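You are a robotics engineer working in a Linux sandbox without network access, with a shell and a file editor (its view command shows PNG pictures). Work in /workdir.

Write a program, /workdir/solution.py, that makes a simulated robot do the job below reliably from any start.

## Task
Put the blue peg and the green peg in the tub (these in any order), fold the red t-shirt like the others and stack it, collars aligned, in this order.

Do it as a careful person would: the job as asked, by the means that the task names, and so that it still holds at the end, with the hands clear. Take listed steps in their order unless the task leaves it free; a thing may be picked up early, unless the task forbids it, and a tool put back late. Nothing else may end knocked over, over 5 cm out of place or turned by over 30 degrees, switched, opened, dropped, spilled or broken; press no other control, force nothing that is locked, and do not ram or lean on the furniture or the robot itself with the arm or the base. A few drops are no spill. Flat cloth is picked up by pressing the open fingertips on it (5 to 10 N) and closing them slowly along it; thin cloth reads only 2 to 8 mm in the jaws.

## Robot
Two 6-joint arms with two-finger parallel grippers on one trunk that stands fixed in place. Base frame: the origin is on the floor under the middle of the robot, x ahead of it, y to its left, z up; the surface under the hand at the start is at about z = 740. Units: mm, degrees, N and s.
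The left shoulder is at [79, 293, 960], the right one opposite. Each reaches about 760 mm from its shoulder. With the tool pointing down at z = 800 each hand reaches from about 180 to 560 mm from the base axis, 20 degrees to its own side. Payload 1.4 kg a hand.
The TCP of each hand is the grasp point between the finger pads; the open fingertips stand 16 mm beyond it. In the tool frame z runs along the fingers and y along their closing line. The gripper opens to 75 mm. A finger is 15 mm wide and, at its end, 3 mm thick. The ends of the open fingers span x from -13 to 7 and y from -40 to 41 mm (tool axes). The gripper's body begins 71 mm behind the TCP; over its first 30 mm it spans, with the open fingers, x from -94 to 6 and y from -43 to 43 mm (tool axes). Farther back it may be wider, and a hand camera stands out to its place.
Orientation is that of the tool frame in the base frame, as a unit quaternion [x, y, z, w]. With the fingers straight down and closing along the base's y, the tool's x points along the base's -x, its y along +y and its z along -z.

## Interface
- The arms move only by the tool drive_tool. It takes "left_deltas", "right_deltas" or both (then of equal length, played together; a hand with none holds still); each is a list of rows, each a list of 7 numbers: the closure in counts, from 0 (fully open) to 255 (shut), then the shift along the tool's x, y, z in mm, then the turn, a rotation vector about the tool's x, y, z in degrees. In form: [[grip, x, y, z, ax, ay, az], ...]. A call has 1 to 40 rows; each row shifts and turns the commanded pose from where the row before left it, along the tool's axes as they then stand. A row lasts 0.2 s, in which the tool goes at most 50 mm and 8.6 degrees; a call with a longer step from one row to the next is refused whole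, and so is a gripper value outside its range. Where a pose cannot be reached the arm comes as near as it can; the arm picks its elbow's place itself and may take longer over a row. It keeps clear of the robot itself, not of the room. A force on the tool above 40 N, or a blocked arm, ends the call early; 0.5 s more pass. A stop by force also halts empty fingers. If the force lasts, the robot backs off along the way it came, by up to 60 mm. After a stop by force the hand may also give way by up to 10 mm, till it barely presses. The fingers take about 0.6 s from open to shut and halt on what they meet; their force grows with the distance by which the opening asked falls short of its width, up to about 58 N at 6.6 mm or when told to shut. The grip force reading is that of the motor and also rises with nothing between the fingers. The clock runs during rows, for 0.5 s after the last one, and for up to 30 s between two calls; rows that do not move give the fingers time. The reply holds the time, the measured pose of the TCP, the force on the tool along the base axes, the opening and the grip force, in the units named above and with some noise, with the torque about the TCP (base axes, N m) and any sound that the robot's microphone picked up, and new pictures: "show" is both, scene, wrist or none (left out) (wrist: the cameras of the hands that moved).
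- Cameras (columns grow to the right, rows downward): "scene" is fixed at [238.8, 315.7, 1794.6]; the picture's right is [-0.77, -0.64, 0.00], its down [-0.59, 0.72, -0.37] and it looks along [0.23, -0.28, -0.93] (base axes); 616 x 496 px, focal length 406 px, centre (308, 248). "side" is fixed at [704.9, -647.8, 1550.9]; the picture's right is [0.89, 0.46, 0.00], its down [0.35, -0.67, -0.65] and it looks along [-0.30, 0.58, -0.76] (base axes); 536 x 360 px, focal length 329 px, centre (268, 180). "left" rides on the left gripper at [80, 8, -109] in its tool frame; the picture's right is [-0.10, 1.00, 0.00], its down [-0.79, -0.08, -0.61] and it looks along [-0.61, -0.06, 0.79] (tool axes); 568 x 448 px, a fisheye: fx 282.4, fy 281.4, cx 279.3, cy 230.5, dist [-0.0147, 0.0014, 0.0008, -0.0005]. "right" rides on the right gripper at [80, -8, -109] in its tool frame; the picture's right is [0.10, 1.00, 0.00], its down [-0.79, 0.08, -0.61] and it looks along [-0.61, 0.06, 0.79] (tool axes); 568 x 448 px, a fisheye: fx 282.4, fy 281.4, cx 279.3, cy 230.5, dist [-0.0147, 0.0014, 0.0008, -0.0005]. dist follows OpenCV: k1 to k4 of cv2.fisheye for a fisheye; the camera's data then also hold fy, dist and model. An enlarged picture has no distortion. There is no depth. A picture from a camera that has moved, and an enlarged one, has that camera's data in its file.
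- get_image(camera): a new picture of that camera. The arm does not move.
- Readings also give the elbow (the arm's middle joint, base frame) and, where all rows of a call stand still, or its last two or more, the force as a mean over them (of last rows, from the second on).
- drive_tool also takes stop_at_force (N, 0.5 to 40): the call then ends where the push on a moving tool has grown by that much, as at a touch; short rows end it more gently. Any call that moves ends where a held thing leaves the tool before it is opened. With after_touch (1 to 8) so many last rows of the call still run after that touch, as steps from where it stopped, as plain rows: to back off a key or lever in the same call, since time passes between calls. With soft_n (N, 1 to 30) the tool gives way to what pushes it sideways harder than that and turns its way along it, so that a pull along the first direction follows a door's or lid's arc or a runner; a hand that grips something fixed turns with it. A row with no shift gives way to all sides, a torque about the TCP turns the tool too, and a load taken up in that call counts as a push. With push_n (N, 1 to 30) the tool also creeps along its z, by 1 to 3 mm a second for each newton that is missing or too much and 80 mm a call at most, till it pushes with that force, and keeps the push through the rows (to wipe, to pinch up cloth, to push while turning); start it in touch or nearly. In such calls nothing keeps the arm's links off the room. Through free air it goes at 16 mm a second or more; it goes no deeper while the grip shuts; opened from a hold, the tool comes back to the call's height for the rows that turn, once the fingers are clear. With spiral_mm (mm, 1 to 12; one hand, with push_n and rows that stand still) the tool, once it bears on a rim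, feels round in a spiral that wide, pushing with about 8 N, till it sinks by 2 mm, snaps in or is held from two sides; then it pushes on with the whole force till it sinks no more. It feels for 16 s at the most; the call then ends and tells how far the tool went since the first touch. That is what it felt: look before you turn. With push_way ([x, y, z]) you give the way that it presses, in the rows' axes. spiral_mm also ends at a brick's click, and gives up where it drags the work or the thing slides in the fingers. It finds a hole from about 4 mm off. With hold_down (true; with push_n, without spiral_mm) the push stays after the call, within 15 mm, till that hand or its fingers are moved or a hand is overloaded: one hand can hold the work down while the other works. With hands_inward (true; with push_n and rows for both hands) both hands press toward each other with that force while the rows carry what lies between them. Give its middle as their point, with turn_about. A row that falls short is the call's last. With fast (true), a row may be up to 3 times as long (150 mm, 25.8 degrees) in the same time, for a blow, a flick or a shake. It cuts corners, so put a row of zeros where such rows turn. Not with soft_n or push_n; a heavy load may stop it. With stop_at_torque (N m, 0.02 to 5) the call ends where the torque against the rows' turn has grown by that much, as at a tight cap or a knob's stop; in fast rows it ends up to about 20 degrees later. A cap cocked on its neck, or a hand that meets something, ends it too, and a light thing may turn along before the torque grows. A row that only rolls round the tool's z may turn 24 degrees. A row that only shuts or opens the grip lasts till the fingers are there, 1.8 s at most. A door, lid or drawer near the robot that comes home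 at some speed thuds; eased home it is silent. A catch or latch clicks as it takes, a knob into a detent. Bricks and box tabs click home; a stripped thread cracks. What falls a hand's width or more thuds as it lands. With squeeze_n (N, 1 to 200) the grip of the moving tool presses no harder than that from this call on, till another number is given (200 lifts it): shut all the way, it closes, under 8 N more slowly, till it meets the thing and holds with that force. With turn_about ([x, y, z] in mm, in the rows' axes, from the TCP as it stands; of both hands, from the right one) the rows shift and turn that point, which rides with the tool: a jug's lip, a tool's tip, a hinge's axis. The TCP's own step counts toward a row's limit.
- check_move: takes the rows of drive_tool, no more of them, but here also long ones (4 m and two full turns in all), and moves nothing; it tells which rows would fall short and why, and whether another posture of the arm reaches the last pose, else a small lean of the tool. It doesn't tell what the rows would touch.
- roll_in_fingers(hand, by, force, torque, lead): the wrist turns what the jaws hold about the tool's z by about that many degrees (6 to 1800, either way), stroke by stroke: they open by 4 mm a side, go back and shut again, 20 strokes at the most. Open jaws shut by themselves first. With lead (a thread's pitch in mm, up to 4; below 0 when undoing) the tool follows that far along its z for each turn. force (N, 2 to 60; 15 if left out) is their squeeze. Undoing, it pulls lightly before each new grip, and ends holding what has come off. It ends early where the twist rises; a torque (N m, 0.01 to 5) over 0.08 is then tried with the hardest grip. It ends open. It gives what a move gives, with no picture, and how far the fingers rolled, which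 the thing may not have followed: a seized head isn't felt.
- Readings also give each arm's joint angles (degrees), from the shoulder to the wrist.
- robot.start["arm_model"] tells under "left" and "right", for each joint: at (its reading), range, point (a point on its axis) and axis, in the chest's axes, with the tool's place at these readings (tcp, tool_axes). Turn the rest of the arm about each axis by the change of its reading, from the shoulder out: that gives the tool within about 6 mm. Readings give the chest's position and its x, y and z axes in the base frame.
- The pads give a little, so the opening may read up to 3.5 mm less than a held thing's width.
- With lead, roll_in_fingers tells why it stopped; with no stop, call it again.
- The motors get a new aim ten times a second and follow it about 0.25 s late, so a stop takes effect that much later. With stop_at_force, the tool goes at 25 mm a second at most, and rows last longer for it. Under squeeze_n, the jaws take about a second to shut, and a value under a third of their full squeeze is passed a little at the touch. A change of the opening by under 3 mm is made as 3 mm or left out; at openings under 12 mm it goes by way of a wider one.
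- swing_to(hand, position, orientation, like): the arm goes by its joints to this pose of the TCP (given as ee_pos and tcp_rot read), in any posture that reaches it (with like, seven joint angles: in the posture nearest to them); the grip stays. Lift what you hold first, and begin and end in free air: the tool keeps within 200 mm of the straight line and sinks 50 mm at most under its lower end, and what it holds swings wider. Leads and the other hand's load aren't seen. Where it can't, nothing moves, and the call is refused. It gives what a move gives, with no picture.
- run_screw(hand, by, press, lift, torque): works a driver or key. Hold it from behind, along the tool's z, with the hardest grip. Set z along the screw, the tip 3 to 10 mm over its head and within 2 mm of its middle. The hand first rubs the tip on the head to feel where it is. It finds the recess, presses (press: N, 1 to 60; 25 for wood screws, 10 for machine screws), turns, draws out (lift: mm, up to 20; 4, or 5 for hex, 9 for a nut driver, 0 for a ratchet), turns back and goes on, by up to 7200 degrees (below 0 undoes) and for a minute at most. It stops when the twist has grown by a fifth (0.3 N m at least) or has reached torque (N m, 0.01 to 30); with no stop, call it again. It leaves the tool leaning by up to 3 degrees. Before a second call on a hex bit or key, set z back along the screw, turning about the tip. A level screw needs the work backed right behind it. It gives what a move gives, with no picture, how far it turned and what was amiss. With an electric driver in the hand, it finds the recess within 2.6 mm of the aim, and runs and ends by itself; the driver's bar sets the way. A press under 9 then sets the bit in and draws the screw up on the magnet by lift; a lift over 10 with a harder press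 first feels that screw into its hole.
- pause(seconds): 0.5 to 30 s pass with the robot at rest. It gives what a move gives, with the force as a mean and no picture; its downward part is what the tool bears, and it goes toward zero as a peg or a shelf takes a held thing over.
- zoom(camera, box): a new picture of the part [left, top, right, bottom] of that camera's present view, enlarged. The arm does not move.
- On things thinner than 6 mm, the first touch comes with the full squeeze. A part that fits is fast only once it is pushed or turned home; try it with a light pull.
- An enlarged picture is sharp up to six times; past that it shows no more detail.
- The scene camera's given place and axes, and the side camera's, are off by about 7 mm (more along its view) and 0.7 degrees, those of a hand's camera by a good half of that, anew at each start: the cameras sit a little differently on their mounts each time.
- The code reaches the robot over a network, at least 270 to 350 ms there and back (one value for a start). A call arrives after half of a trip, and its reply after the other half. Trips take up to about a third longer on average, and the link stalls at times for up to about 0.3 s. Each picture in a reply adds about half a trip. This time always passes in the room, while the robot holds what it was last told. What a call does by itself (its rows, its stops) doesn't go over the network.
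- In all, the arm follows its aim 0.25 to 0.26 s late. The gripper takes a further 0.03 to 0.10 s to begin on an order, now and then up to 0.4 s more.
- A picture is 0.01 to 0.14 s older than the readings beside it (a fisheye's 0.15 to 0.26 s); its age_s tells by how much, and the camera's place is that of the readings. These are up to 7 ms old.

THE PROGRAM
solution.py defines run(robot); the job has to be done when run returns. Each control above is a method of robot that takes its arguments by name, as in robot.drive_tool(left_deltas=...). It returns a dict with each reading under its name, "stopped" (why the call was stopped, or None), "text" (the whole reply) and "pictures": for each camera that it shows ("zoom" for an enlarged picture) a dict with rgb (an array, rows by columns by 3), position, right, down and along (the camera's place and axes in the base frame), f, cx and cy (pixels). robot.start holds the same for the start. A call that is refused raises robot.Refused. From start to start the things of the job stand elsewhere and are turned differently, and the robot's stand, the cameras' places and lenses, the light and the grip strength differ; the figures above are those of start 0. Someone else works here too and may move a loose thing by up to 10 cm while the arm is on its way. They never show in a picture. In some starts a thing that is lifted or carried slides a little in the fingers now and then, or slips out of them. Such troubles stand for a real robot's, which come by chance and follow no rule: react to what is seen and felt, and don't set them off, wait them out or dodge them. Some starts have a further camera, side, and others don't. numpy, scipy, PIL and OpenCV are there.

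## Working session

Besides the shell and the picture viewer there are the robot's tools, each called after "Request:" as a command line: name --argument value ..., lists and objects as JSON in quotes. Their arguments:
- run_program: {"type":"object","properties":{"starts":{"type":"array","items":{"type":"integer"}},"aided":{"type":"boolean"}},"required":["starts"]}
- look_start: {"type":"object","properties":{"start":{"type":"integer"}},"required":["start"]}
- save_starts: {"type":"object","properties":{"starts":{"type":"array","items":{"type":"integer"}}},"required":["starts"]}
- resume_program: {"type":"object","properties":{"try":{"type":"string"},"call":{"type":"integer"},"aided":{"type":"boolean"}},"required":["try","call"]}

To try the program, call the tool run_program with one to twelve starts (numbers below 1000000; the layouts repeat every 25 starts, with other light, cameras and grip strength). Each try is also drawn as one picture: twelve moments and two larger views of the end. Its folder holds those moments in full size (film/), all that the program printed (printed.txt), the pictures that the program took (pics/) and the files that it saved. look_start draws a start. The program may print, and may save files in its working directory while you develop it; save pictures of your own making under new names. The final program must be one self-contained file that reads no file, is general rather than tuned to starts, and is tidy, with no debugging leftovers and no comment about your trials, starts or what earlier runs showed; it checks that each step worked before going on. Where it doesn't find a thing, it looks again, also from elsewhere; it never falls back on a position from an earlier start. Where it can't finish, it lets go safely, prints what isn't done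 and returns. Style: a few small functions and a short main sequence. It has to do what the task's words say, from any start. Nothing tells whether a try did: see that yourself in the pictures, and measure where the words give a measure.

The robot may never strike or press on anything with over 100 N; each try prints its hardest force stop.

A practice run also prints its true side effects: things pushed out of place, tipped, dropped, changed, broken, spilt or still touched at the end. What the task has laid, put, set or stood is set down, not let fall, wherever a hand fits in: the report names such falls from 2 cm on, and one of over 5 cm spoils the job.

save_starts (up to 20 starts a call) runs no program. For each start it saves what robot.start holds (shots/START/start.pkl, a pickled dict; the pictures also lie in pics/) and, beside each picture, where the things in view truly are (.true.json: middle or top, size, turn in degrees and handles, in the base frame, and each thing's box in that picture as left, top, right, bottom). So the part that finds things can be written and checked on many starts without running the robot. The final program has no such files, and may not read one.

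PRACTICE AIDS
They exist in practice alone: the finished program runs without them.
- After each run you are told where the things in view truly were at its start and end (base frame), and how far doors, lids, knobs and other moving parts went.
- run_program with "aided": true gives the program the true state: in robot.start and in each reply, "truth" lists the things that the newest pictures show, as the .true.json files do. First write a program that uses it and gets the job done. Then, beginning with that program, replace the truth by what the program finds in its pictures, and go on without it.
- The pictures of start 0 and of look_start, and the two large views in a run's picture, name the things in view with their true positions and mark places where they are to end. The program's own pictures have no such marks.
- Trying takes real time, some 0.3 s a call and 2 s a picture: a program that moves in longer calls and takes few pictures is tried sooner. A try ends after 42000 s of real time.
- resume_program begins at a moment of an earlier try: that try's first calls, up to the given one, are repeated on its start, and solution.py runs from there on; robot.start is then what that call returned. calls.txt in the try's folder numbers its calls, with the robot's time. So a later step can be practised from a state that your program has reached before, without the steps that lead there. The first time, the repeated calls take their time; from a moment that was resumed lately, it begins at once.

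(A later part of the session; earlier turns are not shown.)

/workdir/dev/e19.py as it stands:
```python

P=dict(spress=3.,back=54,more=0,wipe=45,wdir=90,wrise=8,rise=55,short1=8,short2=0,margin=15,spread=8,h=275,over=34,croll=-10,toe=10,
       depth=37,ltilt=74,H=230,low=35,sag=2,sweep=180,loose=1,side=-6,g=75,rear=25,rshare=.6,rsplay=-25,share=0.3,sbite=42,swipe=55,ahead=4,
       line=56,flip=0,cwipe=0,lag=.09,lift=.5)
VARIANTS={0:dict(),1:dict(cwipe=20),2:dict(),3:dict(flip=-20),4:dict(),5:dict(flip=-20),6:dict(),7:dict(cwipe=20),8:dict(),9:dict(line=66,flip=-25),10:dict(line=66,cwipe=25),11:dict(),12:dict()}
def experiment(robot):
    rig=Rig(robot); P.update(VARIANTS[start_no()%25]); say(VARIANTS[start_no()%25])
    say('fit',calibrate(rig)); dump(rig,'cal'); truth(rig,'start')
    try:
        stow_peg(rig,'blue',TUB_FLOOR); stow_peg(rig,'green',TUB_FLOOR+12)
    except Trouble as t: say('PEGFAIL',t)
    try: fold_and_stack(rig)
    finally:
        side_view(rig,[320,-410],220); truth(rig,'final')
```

View /workdir/m0.png

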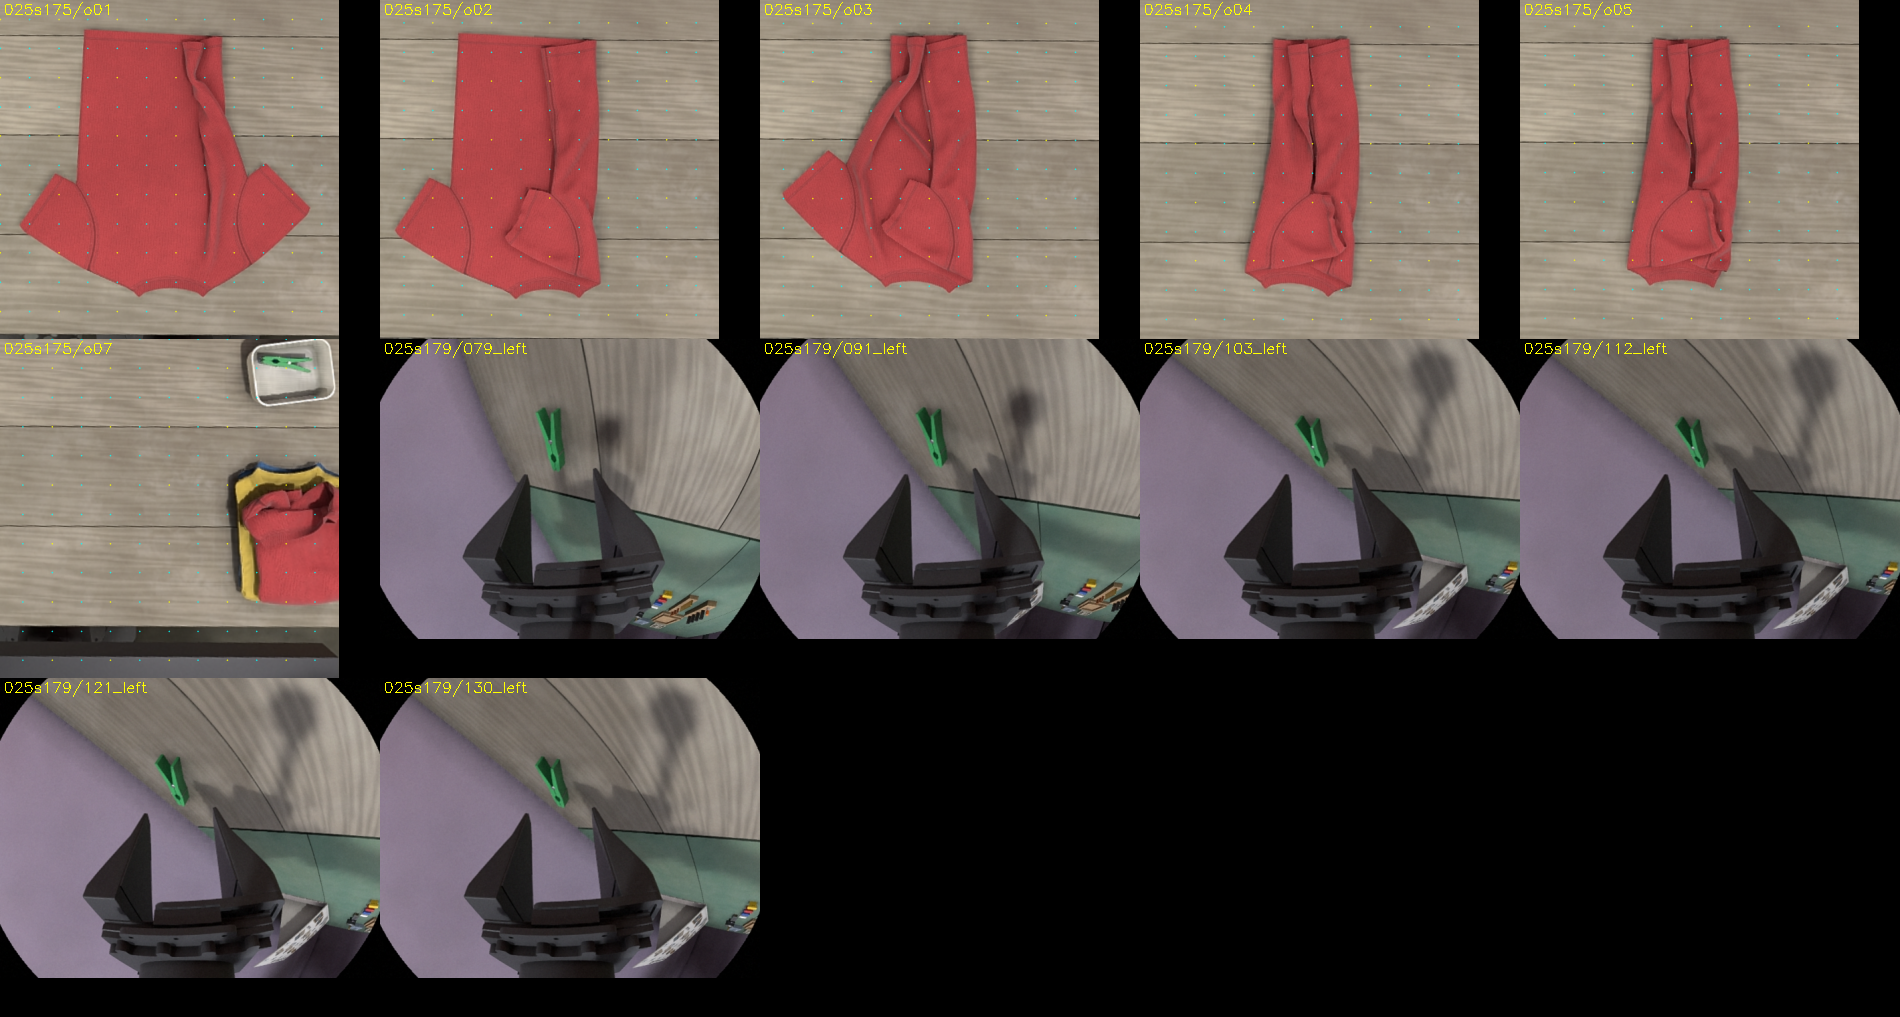

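```bash
cd /workdir/dev; wc -l core.py pegs.py cloth.py dbg.py e19.py; cat core.py
```

```text
  533 core.py
  216 pegs.py
  490 cloth.py
   66 dbg.py
   14 e19.py
 1319 total
from contextlib import suppress
from itertools import product

import cv2
import numpy as np
from scipy.ndimage import map_coordinates
from scipy.optimize import least_squares
from scipy.spatial import cKDTree
from scipy.spatial.transform import Rotation

TABLE = 740.0
CLOTH = TABLE + 4.0
MIDDLE = np.array([440.0, 0.0])
UP = np.array([0.0, 0.0, 1.0])
SIDE = {"left": 1, "right": -1}
JOINTS = [0, 1, 3, 4, 5, 6]
FRICTION_LAG = np.radians([0.2, 0.3, 0.95, 1.4, 0.85, 1.0])
LAG_PER_REACH = np.radians([0.0, 2.6, 0.0, 0.0, 0.0, 0.0]) / 1000  # rad / mm
STEADY_SAG = np.radians([0.0, 0.25, 0.1, 0.0, 0.0, 0.0])
STIFFNESS = np.array([80.0, 80.0, 80.0, 10.0, 10.0, 10.0]) * 1000  # N mm / rad
FINGERTIP = np.array([0.0, 0.0, 16.0])
OPEN, SHUT = 75.0, 0.0


class Trouble(Exception):
    """A step did not work."""


def spin(vector):
    return Rotation.from_rotvec(vector).as_matrix()


def unit(vector):
    return vector / np.linalg.norm(vector)


def turn_between(a, b):
    return Rotation.from_matrix(a.T @ b).as_rotvec()


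def along(degrees):
    return np.array([np.cos(np.radians(degrees)), np.sin(np.radians(degrees))])


def bearing(vector):
    return np.degrees(np.arctan2(vector[1], vector[0]))


def wrap(degrees, period=360):
    return (degrees + period / 2) % period - period / 2


def at(xy, z):
    return np.array([xy[0], xy[1], z], float)


def attitude(yaw, pitch=0.0, roll=0.0):
    """Fingers down, leaning by pitch towards yaw and by roll to the left of it."""
    lean = Rotation.from_euler("ZXY", [yaw, roll, -pitch], degrees=True)
    return lean.as_matrix() @ np.diag([-1.0, 1.0, -1.0])


def leaning(yaw, toward, degrees):
    """Fingers down at this yaw, then leant over to point toward a bearing."""
    return spin(at(along(toward - 90), 0) * np.radians(degrees)) @ attitude(yaw)


class Arm:
    """Kinematics of one arm, with what is known of its errors and of its present command."""

    def __init__(self, name, start):
        model, chest = start["arm_model"][name], np.array(start["chest position"])
        self.name = name
        self.zero = np.radians(model["at"])[JOINTS]
        self.limits = np.radians(model["range"])[JOINTS]
        self.limits[2, 0] = np.radians(18)
        self.points = np.array(model["point"])[JOINTS] + chest
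        axes = np.array(model["axis"])[JOINTS]
        self.axes = axes / np.linalg.norm(axes, axis=1, keepdims=True)
        self.tcp = np.array(model["tcp"]) + chest
        self.frame = Rotation.from_matrix(np.array(model["tool_axes"]).T).as_matrix()
        self.base = self.points[0, :2]
        self.joint_error, self.camera_error = np.zeros(6), np.zeros(3)
        self.read(start)
        self.restart(self.reading, OPEN)

    def read(self, reply):
        self.q = np.radians(reply[self.name + "_joint angles"])[JOINTS]
        self.width = reply[self.name + "_grip_width"]
        self.reading = (np.array(reply[self.name + "_ee_pos"]),
                        Rotation.from_quat(reply[self.name + "_tcp_rot"]).as_matrix())

    def restart(self, command, gap):
        """Go on from where the arm stands, under the given commanded TCP pose."""
        self.command, self.lead = command, np.zeros(6)
        tip, frame = self.pose()
        self.goal = dict(tip=tip, frame=frame, gap=gap, press=0.0)

    def chain(self, q):
        turns = spin(self.axes * (q - self.zero)[:, None])
        frame, shift, points, axes = np.eye(3), np.zeros(3), [], []
        for point, axis, turn in zip(self.points, self.axes, turns):
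            points.append(frame @ point + shift)
            axes.append(frame @ axis)
            shift = shift + frame @ (point - turn @ point)
            frame = frame @ turn
        return frame @ self.tcp + shift, frame @ self.frame, np.array(points), np.array(axes)

    def forward(self, q):
        """True fingertip place, tool axes and Jacobian at these joint readings."""
        tcp, frame, points, axes = self.chain(q + self.joint_error)
        tip = tcp + frame @ FINGERTIP
        return tip, frame, np.vstack([np.cross(axes, tip - points).T, axes.T])

    def pose(self):
        return self.forward(self.q)[:2]

    def inverse(self, tip, frame, q=None):
        """Joint readings that bring the fingertips nearest to the pose, and the miss in mm."""
        q = self.zero if q is None else q
        weight = np.array([1, 1, 1, 200, 200, 200])
        for _ in range(40):
            here, axes, jacobian = self.forward(q)
            miss = np.r_[tip - here, axes @ turn_between(axes, frame)] * weight
            if np.abs(miss).max() < 0.1:
                break
            jacobian = jacobian * weight[:, None]
            step = np.linalg.solve(jacobian.T @ jacobian + 100 * np.eye(6), jacobian.T @ miss)
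            q = np.clip(q + step * min(1, 0.4 / np.abs(step).max()), *self.limits.T)
        return q, np.linalg.norm(miss)

    def shortfall(self):
        """How far the fingertips stand from their goal, as far as friction explains it."""
        return np.clip(self.goal["tip"] - self.pose()[0], -10, 10)

    def reaches(self, tip, frame, elbow=32):
        q, miss = self.inverse(tip, frame)
        room = np.minimum(q - self.limits[:, 0], self.limits[:, 1] - q)
        return miss < 1 and q[2] > np.radians(elbow) and room.min() > np.radians(3)

    def least_lean(self, tips, yaw, toward=None, least=0):
        """Tool axes with this yaw, leaning as little as brings all these places into easy reach."""
        for degrees in range(least, 56, 2):
            frame = leaning(yaw, yaw if toward is None else toward, degrees)
            if all(self.reaches(tip, frame) for tip in tips):
                return frame
        raise Trouble(f"the {self.name} hand cannot reach {tips[0].round()}")

    def way_up(self):
        """A place well above the table that the hand reaches with its present tool axes."""
        tip, frame = self.goal["tip"], self.goal["frame"]
        for height, pull in product((max(tip[2], 885), 850, 820), range(0, 200, 20)):
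            place = at(tip[:2] + pull * unit(self.base - tip[:2]), height)
            if self.reaches(place, frame, elbow=26):
                return place
        return tip

    def commands(self, goals):
        """TCP poses to command so that the soft, sticky joints follow these goals."""
        q, poses = self.q, []
        for goal in goals:
            target, miss = self.inverse(goal["tip"], goal["frame"], q)
            if miss > 16:
                raise Trouble(f"the {self.name} hand cannot reach {goal['tip'].round()}")
            travel = target - q
            share = np.minimum(1, (travel / np.radians(0.4)) ** 2)
            self.lead = self.lead + share * (np.sign(travel) - self.lead)
            q = target
            lag = FRICTION_LAG + LAG_PER_REACH * np.linalg.norm(self.chain(q)[2][4, :2] - self.base)
            push = -goal["press"] * self.forward(q)[2][2] / STIFFNESS
            self.aim = np.clip(q + self.lead * lag - STEADY_SAG + push, *self.limits.T)
            poses.append(self.chain(self.aim)[:2])
        return poses


def blend(a, b, share):
    goal = {key: a[key] + (b[key] - a[key]) * share for key in ("tip", "gap", "press")}
    return dict(goal, frame=a["frame"] @ spin(turn_between(a["frame"], b["frame"]) * share))


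class Rig:
    """The robot, driven by fingertip goals in the calibrated frame."""

    def __init__(self, robot):
        self.robot = robot
        self.arms = {name: Arm(name, robot.start) for name in SIDE}
        self.left, self.right = self.arms["left"], self.arms["right"]
        self.scene = robot.start["pictures"].get("scene") or robot.get_image(camera="scene")["pictures"]["scene"]
        self.scene_error = np.zeros(6)
        self.parked = set()

    def take(self, reply):
        for arm in self.arms.values():
            arm.read(reply)
        self.reply = reply
        return reply

    def move(self, routes, step=35.0, **options):
        """Lead each arm through its keys (changes of tip, frame, gap, press; rows), in step."""
        goals, last = {arm: [] for arm in routes}, {arm: arm.goal for arm in routes}
        for keys in zip(*routes.values()):
            ends = {arm: {**last[arm], "rows": 1, **key} for arm, key in zip(routes, keys)}
            count = max(max(end["rows"], np.linalg.norm(end["tip"] - last[arm]["tip"]) / end.get("step", step),
                            np.degrees(np.linalg.norm(turn_between(last[arm]["frame"], end["frame"]))) / 6.5)
                        for arm, end in ends.items())
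            count = int(np.ceil(count))
            for arm, end in ends.items():
                goals[arm] += [blend(last[arm], end, (i + 1) / count) for i in range(count)]
                last[arm] = goals[arm][-1]
        poses = {arm: arm.commands(goals[arm]) for arm in routes}
        for arm in routes:
            arm.goal = last[arm]
        return self.play(poses, goals, options)

    def play(self, poses, goals, options):
        rows = {arm: [] for arm in poses}
        for i in range(len(next(iter(poses.values())))):
            parts = max(max(np.linalg.norm(poses[arm][i][0] - arm.command[0]) / 49,
                            np.degrees(np.linalg.norm(turn_between(arm.command[1], poses[arm][i][1]))) / 8.5, 1)
                        for arm in poses)
            parts = int(np.ceil(parts))
            for arm in poses:
                (place, frame), (end, end_frame) = arm.command, poses[arm][i]
                turn = turn_between(frame, end_frame) / parts
                grip = int(round(255 * (1 - goals[arm][i]["gap"] / OPEN)))
                for k in range(parts):
                    shift = (frame @ spin(turn * k)).T @ (end - place) / parts
                    rows[arm].append([grip, *shift.tolist(), *np.degrees(turn).tolist()])
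                arm.command = poses[arm][i]
                self.parked.discard(arm)
        total = len(next(iter(rows.values())))
        for first in range(0, total, 40):
            deltas = {arm.name + "_deltas": rows[arm][first:first + 40] for arm in rows}
            reply = self.take(self.robot.drive_tool(**deltas, **(options if first + 40 >= total else {})))
            if reply["stopped"]:
                for arm in rows:
                    arm.restart(arm.reading, arm.goal["gap"])
                raise Trouble(reply["stopped"])
            if "out of reach" in reply["text"]:
                for arm in rows:
                    arm.restart(arm.reading, arm.goal["gap"])
                    with suppress(Trouble):
                        self.swing(arm, *arm.pose())
                raise Trouble("a hand fell short of its way")
        return reply

    def swing(self, arm, tip, frame):
        tcp, axes = arm.chain(arm.inverse(tip, frame)[0])[:2]
        for _ in range(3):
            with suppress(self.robot.Refused):
                self.take(self.robot.swing_to(hand=arm.name, position=tcp.tolist(),
                                              orientation=Rotation.from_matrix(axes).as_quat().tolist()))
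                arm.restart((tcp, axes), arm.goal["gap"])
                return self.parked.discard(arm)
            say('REFUSED')
            self.robot.pause(seconds=1)
        raise Trouble(f"the {arm.name} arm finds no way to {tip.round()}")

    def park(self, *arms):
        """Swing the arms out to the sides, clear of the scene camera's view of the table."""
        for arm in arms or self.arms.values():
            if arm not in self.parked:
                side = SIDE[arm.name]
                self.swing(arm, at(arm.base + 300 * along(80 * side), 960), attitude(80 * side))
                self.parked.add(arm)

    def approach(self, arm, xy):
        """Bring a parked arm over the table, short of a place."""
        if arm in self.parked:
            heading = bearing(xy - arm.base)
            reach = np.clip(np.linalg.norm(xy - arm.base), 300, 380)
            self.swing(arm, at(arm.base + reach * along(heading), 900), attitude(heading))

    def retreat(self, *arms):
        """Draw the hands up and back, and park them."""
        self.move({arm: [dict(tip=arm.way_up())] for arm in arms}, step=45)
        self.park(*arms)

    def together(self, *stages, **options):
        """Move through stages, each of which holds one key for every arm that takes part."""
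        return self.move({arm: [stage[arm] for stage in stages] for arm in stages[0]}, **options)

    def touch_down(self, stage):
        """Lower the hands from above till they press lightly. Gives how much higher each met the floor."""
        self.move({arm: [dict(key, tip=key["tip"] + 22 * UP), dict(key, step=8), dict(press=5.0, rows=2)]
                   for arm, key in stage.items()})
        return {arm: -arm.shortfall()[2] for arm in stage}

    def look(self, centre, radius):
        """An enlarged scene picture of the table round this place."""
        corners = [at(centre + radius * along(a), TABLE) for a in range(0, 360, 30)]
        pixels = project(self.scene, np.array(corners))
        size = np.array(self.scene["rgb"].shape[1::-1])
        box = np.r_[np.clip(pixels.min(0), 0, size - 20), np.clip(pixels.max(0), 20, size)]
        picture = self.robot.zoom(camera="scene", box=[int(b) for b in box])["pictures"]["zoom"]
        return shifted(picture, self.scene_error[:3], spin(self.scene_error[3:]))

    def peek(self, arm, *keys):
        """Move a hand, and give its camera's picture with the camera's calibrated place."""
        picture = self.move({arm: [*keys, dict(rows=2)]}, show="wrist")["pictures"][arm.name]
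        return mounted(picture, arm, arm.reading, arm.q)

    def views(self):
        """Pictures of the table: from above first, then from the hands."""
        self.park()
        yield self.look(MIDDLE, 600)
        for arm in self.arms.values():
            for heading in np.array([30, -10, -50]) * SIDE[arm.name]:
                self.swing(arm, at(arm.base + 330 * along(heading), 960), attitude(heading, 15))
                yield self.peek(arm)
            self.park(arm)

    def find(self, finder, name):
        for picture in self.views():
            if (found := finder(picture)) is not None:
                self.park()
                return found
        raise Trouble(f"{name} is nowhere to be seen")


# ---------------------------------------------------------------- cameras

def shifted(picture, shift, turn):
    axes = {key: turn @ np.array(picture[key]) for key in ("right", "down", "along")}
    return {**picture, **axes, "position": picture["position"] + shift}


def mounted(picture, arm, reading, q):
    tip, frame, _ = arm.forward(q)
    turn = frame @ reading[1].T
    place = tip + frame @ (arm.camera_error - FINGERTIP) + turn @ (picture["position"] - reading[0])
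    return shifted(picture, place - picture["position"], turn)


def project(picture, points):
    offset = points - picture["position"]
    x, y, z = (offset @ picture[key] for key in ("right", "down", "along"))
    if picture.get("model") == "fisheye":
        radius = np.hypot(x, y) + 1e-9
        angle = np.arctan2(radius, z)
        z = radius / (angle * np.polyval([*picture["dist"][::-1], 1], angle ** 2))
    return np.stack([picture["cx"] + picture["f"] * x / z,
                     picture["cy"] + picture.get("fy", picture["f"]) * y / z], -1)


def rays(picture, pixels):
    x = (pixels[:, 0] - picture["cx"]) / picture["f"]
    y = (pixels[:, 1] - picture["cy"]) / picture.get("fy", picture["f"])
    z = np.ones_like(x)
    if picture.get("model") == "fisheye":
        angle = radius = np.hypot(x, y) + 1e-9
        for _ in range(4):
            angle = radius / np.polyval([*picture["dist"][::-1], 1], angle ** 2)
        z = radius / np.tan(angle)
    directions = np.c_[x, y, z] @ np.array([picture["right"], picture["down"], picture["along"]])
    return directions / np.linalg.norm(directions, axis=1, keepdims=True)


def on_plane(picture, pixels, height):
    directions = rays(picture, pixels)
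    drop = np.minimum(directions[:, 2:], -1e-3)
    return (picture["position"] + directions * (height - picture["position"][2]) / drop)[:, :2]


def top_view(picture, centre, radius, height, pitch):
    """Colours on a level square round a place, rows along x and columns along y."""
    steps = np.arange(-radius, radius + pitch / 2, pitch)
    x, y = np.meshgrid(centre[0] + steps, centre[1] + steps, indexing="ij")
    pixels = project(picture, np.dstack([x, y, np.full_like(x, height)])).astype(np.float32)
    return cv2.remap(np.ascontiguousarray(picture["rgb"]), pixels, None, cv2.INTER_LINEAR), np.dstack([x, y])


def channels(picture):
    return cv2.split(cv2.GaussianBlur(picture["rgb"].astype(np.float32), (0, 0), 0.8) + 4)


def redness(picture):
    r, g, b = channels(picture)
    return (r - np.maximum(g, 0.8 * b)) / (r + g) - np.maximum(0, (g - b) / (r + g))


def yellowness(picture):
    r, g, b = channels(picture)
    return (np.minimum(r, 1.3 * g) - b) / (r + b)


def contours(mask):
    found = cv2.findContours(mask.astype(np.uint8), cv2.RETR_EXTERNAL, cv2.CHAIN_APPROX_NONE)[0]
    return [c[:, 0].astype(float) for c in sorted(found, key=cv2.contourArea, reverse=True)]


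def red_contour(picture):
    found = contours(redness(picture) > 0.24)
    if not found:
        raise Trouble("the red t-shirt is not in view")
    return found[0]


def area(outline):
    return cv2.contourArea(outline.astype(np.float32))


def centroid(outline):
    m = cv2.moments(outline.astype(np.float32))
    return np.array([m["m10"], m["m01"]]) / m["m00"]


class Frame:
    """Plane coordinates: u along the heading, v to the left of it."""

    def __init__(self, origin, yaw):
        self.origin, self.yaw = np.array(origin, float), yaw
        self.axes = np.array([along(yaw), along(yaw + 90)])

    def local(self, points):
        return (points - self.origin) @ self.axes.T

    def world(self, u, v):
        return self.origin + np.array([u, v]) @ self.axes


def boxed(outline, yaw):
    """Middle frame and size of the rectangle with this heading round an outline."""
    frame = Frame([0, 0], yaw)
    local = frame.local(outline)
    return Frame(frame.world(*(local.min(0) + local.max(0)) / 2), yaw), np.ptp(local, axis=0)


def mirror_axis(outline):
    """Frame at the centroid of an outline, along its best axis of symmetry."""
    centre, tree = centroid(outline), cKDTree(outline)

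    def misfit(yaw):
        frame = Frame(centre, yaw)
        return tree.query(centre + frame.local(outline[::4]) * [1, -1] @ frame.axes)[0].mean()

    rough = min(range(-90, 90, 3), key=misfit)
    return Frame(centre, min(np.arange(rough - 3, rough + 3, 0.2), key=misfit))


def flat_shirt(outline):
    """Frame of a flat shirt (origin at the collar, u to the hem), with its outline in it."""
    frame = mirror_axis(outline)
    u, v = frame.local(outline).T
    if u[np.abs(v).argmax()] > 0:
        frame, u = Frame(frame.origin, wrap(frame.yaw + 180)), -u
    frame = Frame(frame.world(u.min(), 0), frame.yaw)
    return frame, frame.local(outline)


# ---------------------------------------------------------------- calibration

def edge_pixels(picture):
    """Points of the shirt's outline where it borders on bare table."""
    pixels = red_contour(picture)
    cols, rows = pixels.astype(int).T
    down, right = np.gradient(cv2.GaussianBlur(redness(picture), (0, 0), 1.5))
    outward = -np.c_[right[rows, cols], down[rows, cols]]
    outward /= np.linalg.norm(outward, axis=1, keepdims=True) + 1e-9
    size = np.array(picture["rgb"].shape[1::-1])
    beyond = np.clip(pixels + 5 * outward, 0, size - 1).astype(int)
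    r, g, b = cv2.GaussianBlur(picture["rgb"], (0, 0), 1)[beyond[:, 1], beyond[:, 0]].astype(float).T
    clear = (r > 55) & (r > 1.03 * b) & (r < 1.5 * g) & (pixels.min(1) > 5) & ((size - pixels).min(1) > 6)
    return (pixels + 0.5 * outward)[clear]


def fit_errors(rig, overview, views):
    """Fit camera and joint errors so that all pictures agree on the shirt's outline."""
    margin = 150
    mask = np.zeros(np.add(overview["rgb"].shape[:2], 2 * margin), np.uint8)
    cv2.fillPoly(mask, [red_contour(overview).astype(np.int32) + margin], 1)
    distance = cv2.distanceTransform(1 - mask, cv2.DIST_L2, 5) - cv2.distanceTransform(mask, cv2.DIST_L2, 5)
    distance = cv2.GaussianBlur(distance - 0.5 * np.sign(distance), (0, 0), 1)
    distance *= (overview["position"][2] - TABLE) / overview["f"]
    spread = np.r_[5, 5, 8, np.radians([0.5] * 3), np.tile(np.r_[np.radians([0.5, 0.3, 0.4, 2, 2, 2]), 3.5, 3.5, 3.5], 2)]

    def residuals(x, scale):
        errors = x * spread
        rig.scene_error = errors[:6]
        for arm, own in zip(rig.arms.values(), errors[6:].reshape(2, 9)):
            arm.joint_error, arm.camera_error = own[:6], own[6:]
        scene, misses = shifted(overview, errors[:3], spin(errors[3:6])), []
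        for arm, reading, q, picture, pixels, weights in views:
            points = on_plane(mounted(picture, arm, reading, q), pixels, CLOTH)
            seen = project(scene, np.c_[points, np.full(len(points), CLOTH)]) + margin
            misses.append(weights * map_coordinates(distance, seen.T[::-1], order=1, mode="nearest"))
        misses = np.concatenate(misses)
        return np.r_[np.sign(misses) * scale * np.sqrt(np.log1p((misses / scale) ** 2)) / 3, x]

    x = np.zeros(len(spread))
    for scale in (6.0, 1.5):
        x = least_squares(residuals, x, args=(scale,), max_nfev=12).x
    return 3 * np.median(np.abs(residuals(x, 1e3)[:-len(x)]))


def calibrate(rig):
    rig.park()
    overview = rig.look(MIDDLE, 400)
    shirt, _ = flat_shirt(on_plane(overview, red_contour(overview), CLOTH))
    views = []
    for arm in rig.arms.values():
        side = SIDE[arm.name]
        rig.swing(arm, at(arm.base + [320, 0], 920), attitude(0))
        for u, v, z, yaw in ((200, 230, 850, 0), (350, 130, 810, 0), (230, 30, 810, -20),
                             (130, -140, 810, -55), (70, 70, 830, -80), (120, 170, 880, -40)):
            tip = at(shirt.world(u, v * side), z)
            try:
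                frame = arm.least_lean([tip], yaw * side, least=6)
                rig.move({arm: [dict(tip=tip, frame=frame), dict(rows=2)]}, show="wrist")
            except Trouble:
                continue
            picture = rig.reply["pictures"][arm.name]
            pixels = edge_pixels(picture)[::5]
            steepness = -rays(picture, pixels)[:, 2]
            pixels, steepness = pixels[steepness > 0.2], steepness[steepness > 0.2]
            blur = (picture["position"][2] - TABLE) / steepness ** 2 / picture["f"]
            views.append((arm, arm.reading, arm.q, picture, pixels, 1 / (1 + blur)))
        rig.park(arm)
    return fit_errors(rig, overview, views)


def follow(frame, marks, outline):
    """Move the frame so that the marks (in its coordinates) lie on the outline again."""
    tree = cKDTree(outline)

    def misses(x):
        moved = Frame(frame.origin + x[:2], frame.yaw + x[2] / 4)
        return np.r_[tree.query(moved.origin + marks @ moved.axes, k=2)[0].mean(1), 0.05 * x]

    x = np.zeros(3)
    for scale in (10.0, 2.0):
        x = least_squares(misses, x + 1e-3, loss="cauchy", f_scale=scale, x_scale=5, diff_step=None).x
    return Frame(frame.origin + x[:2], frame.yaw + x[2] / 4)
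```

```bash
cd /workdir/dev; cat pegs.py
```

```text
# ---------------------------------------------------------------- pegs

PEG_LENGTH, PEG_HEIGHT = 82.0, 15.0
TUB_SIZE, TUB_RIM, TUB_FLOOR = np.array([130.0, 100.0]), TABLE + 50, TABLE + 4
CARRY = TUB_RIM + 30
PEG_GAP, PEG_SQUEEZE = 50.0, 15
RELAY = np.array([400.0, 0.0])


def tint(picture, colour):
    r, g, b = channels(picture)
    own, other = (b, g) if colour == "blue" else (g, b)
    return (own - np.maximum(r, other)) / own


def covered(picture, measure, level, place):
    """Whether there is cloth of a colour round a place."""
    return np.mean(measure(dict(rgb=top_view(picture, place, 40, TABLE + 10, 2.0)[0])) > level) > 0.1


def find_peg(picture, colour, centre=MIDDLE, radius=650):
    """Frame along the peg of this colour, or None."""
    rgb, places = top_view(picture, centre, radius + 50, TABLE + PEG_HEIGHT / 2, 1.5)
    strength, best = tint(dict(rgb=rgb), colour), (2.2, None)
    for level in (0.35, 0.25, 0.17, 0.1, 0.0, -0.2):
        _, labels, stats, _ = cv2.connectedComponentsWithStats((strength > level).astype(np.uint8))
        for label in np.flatnonzero((stats[:, 4] > 200) & (stats[:, 2:4].max(1) < 75)):
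            blob = (labels == label).astype(np.uint8)
            ring = cv2.dilate(blob, np.ones((15, 15))) - cv2.dilate(blob, np.ones((7, 7)))
            own, around = np.percentile(strength[blob > 0], 80), np.percentile(strength[ring > 0], 80)
            points = places[blob > 0]
            frame, size = boxed(points, bearing(np.linalg.svd(points - points.mean(0), full_matrices=False)[2][0]))
            misfit = abs(size[0] - PEG_LENGTH) / 8 + abs(size[1] - 26) / 12 + max(0, 0.3 - own + around) * 8
            near = np.linalg.norm(frame.origin - centre) < radius and 150 < frame.origin[0] < 850
            if misfit < best[0] and own > 0.08 and near and not covered(picture, yellowness, 0.28, frame.origin):
                best = misfit, frame
    return best[1]


def find_tub(picture, centre=MIDDLE, radius=550):
    """Frame along the tub, known by its bright rim, or None."""
    rgb, places = top_view(picture, centre, radius + 90, TUB_RIM, 2.0)
    light = np.log(cv2.GaussianBlur(rgb.astype(np.float32), (0, 0), 0.7).min(2) + 10)
    seen = cv2.erode((rgb.max(2) > 12).astype(np.uint8), np.ones((7, 7)))
    slopes = np.dstack(np.gradient(light)) * seen[..., None]
    slopes = (slopes / (np.linalg.norm(slopes, axis=2, keepdims=True) + 0.03)).astype(np.float32)
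    grid = np.dstack(np.mgrid[-90:91:2, -90:91:2])
    best = 0.38, None
    for yaw in range(-180, 0, 3):
        corner = np.abs(Frame([0, 0], yaw).local(grid)) - TUB_SIZE / 2 + 20
        outside = np.linalg.norm(np.maximum(corner, 0), axis=2) + np.minimum(corner.max(2), 0) - 20
        rim = np.exp(-((outside + 1.5) / 3) ** 2) + 0.7 / (1 + np.exp(np.clip(outside, -30, 30)))
        pattern = np.dstack(np.gradient(rim)).astype(np.float32)
        match = cv2.matchTemplate(slopes, pattern, cv2.TM_CCORR) / np.linalg.norm(pattern, axis=2).sum()
        row, column = np.unravel_index(match.argmax(), match.shape)
        if match[row, column] > best[0]:
            best = match[row, column], Frame(places[row + 45, column + 45], yaw)
    say('tub',best[0])
    return best[1]


def same_place(a, b):
    return np.linalg.norm(a.origin - b.origin) < 15 and abs(wrap(a.yaw - b.yaw, 180)) < 15


def aligned(frame, yaw):
    """The same frame, headed whichever of its two ways lies nearer to yaw."""
    return Frame(frame.origin, yaw + wrap(frame.yaw - yaw, 180))


def low_tip(xy, floor, frame, gap):
    """The fingertips' place at which the lower one just clears the floor."""
    return at(xy, floor + 2 + gap / 2 * abs(frame[2, 1]) + 8 * abs(frame[2, 0]))


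def grip_axes(arm, xy, yaw, spare=0):
    """Tool axes for working at a place or a little beyond it, with the jaws closing across a direction."""
    heading = bearing(xy - arm.base)
    tips = [at(xy, TABLE), at(xy + spare * along(heading), CARRY + 10)]
    return arm.least_lean(tips, yaw, heading)


def check_held(arm):
    if arm.width < 6:
        raise Trouble("the peg is not in the jaws")


def take_peg(rig, arm, colour, peg):
    """Grip a peg across its middle and lift it. Gives its axis in the tool's frame."""
    rig.approach(arm, peg.origin)
    for _ in range(4):
        expected = aligned(peg, bearing(peg.origin - arm.base))
        frame = grip_axes(arm, expected.origin, expected.yaw)
        picture = rig.peek(arm, dict(tip=at(peg.origin, TABLE) - 85 * frame[:, 2], frame=frame, gap=PEG_GAP))
        peg = find_peg(picture, colour, peg.origin, 130)
        if peg is None:
            raise Trouble(f"the {colour} peg is not where it was seen")
        say('peg',colour,peg.origin,round(peg.yaw),'was',expected.origin,round(expected.yaw))
        if same_place(peg, expected):
            break
    frame = grip_axes(arm, peg.origin, aligned(peg, expected.yaw).yaw)
    floor = TABLE + rig.touch_down({arm: dict(tip=low_tip(peg.origin, TABLE, frame, PEG_GAP), frame=frame)})[arm]
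    floor += 8 if covered(picture, redness, 0.24, peg.origin) else 0
    place = peg.origin + arm.shortfall()[:2] / 2
    rig.move({arm: [dict(tip=low_tip(place, floor, frame, PEG_GAP), press=0.0, rows=2),
                    dict(tip=low_tip(place, floor, frame, 22), gap=SHUT, rows=4), dict(rows=3)]}, squeeze_n=PEG_SQUEEZE)
    rig.move({arm: [dict(tip=at(peg.origin, CARRY), step=20)]})
    check_held(arm)
    return frame.T @ at(along(peg.yaw), 0)


def set_down(rig, arm, tip, frame):
    """Lower the held peg from above this place, let it go and rise again."""
    rig.move({arm: [dict(tip=at(tip, CARRY), frame=frame, step=30), dict(rows=1), dict(tip=tip + 14 * UP, step=12)]})
    check_held(arm)
    rig.move({arm: [dict(tip=tip + arm.shortfall(), step=6), dict(rows=1), dict(gap=34.0, rows=2), dict(rows=2)]})
    rig.move({arm: [dict(tip=at(tip, CARRY), step=15)]}, squeeze_n=200)


def pass_across(rig, colour, peg):
    """With the left hand, lay a peg where the right one can take it."""
    arm = rig.left
    take_peg(rig, arm, colour, peg)
    frame = spin(UP * np.radians(bearing(RELAY - arm.base) - bearing(peg.origin - arm.base))) @ arm.goal["frame"]
    set_down(rig, arm, low_tip(RELAY, CLOTH + 4, frame, 34), frame)
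    rig.retreat(arm)


def tub_pose(arm, tub, floor, axis):
    """The lowest pose of the hand at which peg and fingers fit into the tub's opening."""
    fingers = np.array([[x, y * (20 + back / 4), -back] for back in range(0, 90, 5)
                        for x, y in product((7, -13 - 0.93 * back), (-1, 1))])
    peg = np.array([axis * end * PEG_LENGTH / 2 + [0, side, 0] for end, side in product((-1, 1), (-12, 12))])
    poses = []
    for turn, spare in product((0, -12, 12, -25, 25), (0, 12, 25)):
        try:
            frame = grip_axes(arm, tub.origin, tub.yaw + turn, spare)
        except Trouble:
            continue
        points = np.r_[peg, fingers] @ frame.T
        for height in np.arange(floor + 5 - points[:, 2].min(), TUB_RIM, 2):
            box, size = boxed(points[height + points[:, 2] < TUB_RIM + 4, :2], tub.yaw)
            if (size < TUB_SIZE - 24).all():
                if arm.reaches(at(tub.origin - box.origin, CARRY + 20), frame, elbow=28):
                    poses.append((at(tub.origin - box.origin, height), frame))
                break
    if not poses:
        raise Trouble("the hand does not fit into the tub")
    return min(poses, key=lambda pose: pose[0][2])


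def lies_in(tub, picture, colour):
    rgb, places = top_view(picture, tub.origin, 80, TUB_FLOOR + PEG_HEIGHT, 1.0)
    inside = (np.abs(tub.local(places)) < TUB_SIZE / 2).all(2) & (rgb.max(2) > 40)
    say('in tub',np.count_nonzero((tint(dict(rgb=rgb), colour) > 0.15) & inside))
    return np.count_nonzero((tint(dict(rgb=rgb), colour) > 0.15) & inside) > 200


def put_in_tub(rig, colour, peg, tub, floor):
    """With the right hand, lay a peg in the tub. Tells whether it is seen there."""
    arm = rig.right
    axis = take_peg(rig, arm, colour, peg)
    for _ in range(4):
        heading = bearing(tub.origin - arm.base)
        expected = aligned(tub, heading)
        tip, frame = tub_pose(arm, expected, floor, axis)
        picture = rig.peek(arm, dict(tip=at(arm.base + 400 * along(heading), CARRY + 30), frame=attitude(heading), step=30),
                           dict(tip=at(tip, CARRY + 20), frame=frame, step=30))
        check_held(arm)
        tub = find_tub(picture, tub.origin, 130) or find_tub(rig.look(tub.origin, 250), tub.origin, 150) or tub
        say('TUB',tub.origin,tub.yaw,'was',expected.origin,expected.yaw,'tip',tip,frame[:,2])
        if same_place(tub, expected):
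            break
    set_down(rig, arm, *tub_pose(arm, aligned(tub, expected.yaw), floor, axis))
    picture = rig.peek(arm, dict(tip=arm.way_up()))
    rig.park(arm)
    return lies_in(tub, picture, colour)


def stow_peg(rig, colour, floor):
    for _ in range(7):
        try:
            peg = rig.find(lambda picture: find_peg(picture, colour), f"the {colour} peg")
            tub = rig.find(find_tub, "the tub")
            if (np.abs(tub.local(peg.origin)) < TUB_SIZE / 2 + 5).all():
                return
            if peg.origin[1] > 0 and np.linalg.norm(peg.origin - rig.right.base) > 520:
                pass_across(rig, colour, peg)
            elif put_in_tub(rig, colour, peg, tub, floor):
                return
        except Trouble as trouble:
            let_go_safely(rig, trouble)
    raise Trouble(f"the {colour} peg is not in the tub")


def let_go_safely(rig, trouble):
    """Set down whatever the hands still hold, open them and park the arms."""
    print("trouble:", trouble)
    say('TROUBLE',trouble)
    busy = [arm for arm in rig.arms.values() if arm not in rig.parked]
    holding = [arm for arm in busy if arm.goal["gap"] == SHUT and arm.width > 1.2]
    if holding:
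        with suppress(Trouble):
            rig.move({arm: [dict(tip=at(arm.goal["tip"], TABLE + 10), press=0.0, step=10)] for arm in holding},
                     stop_at_force=14)
    for arm in busy:
        with suppress(Trouble):
            rig.move({arm: [dict(gap=34.0, press=0.0, rows=3), dict(rows=2)]}, squeeze_n=200)
        for height in range(int(arm.goal["tip"][2]) + 20, int(CARRY) + 20, 20):
            with suppress(Trouble):
                rig.move({arm: [dict(tip=at(arm.goal["tip"], height))]})
        with suppress(Trouble):
            rig.move({arm: [dict(tip=arm.way_up())]})
        with suppress(Trouble):
            rig.park(arm)
```

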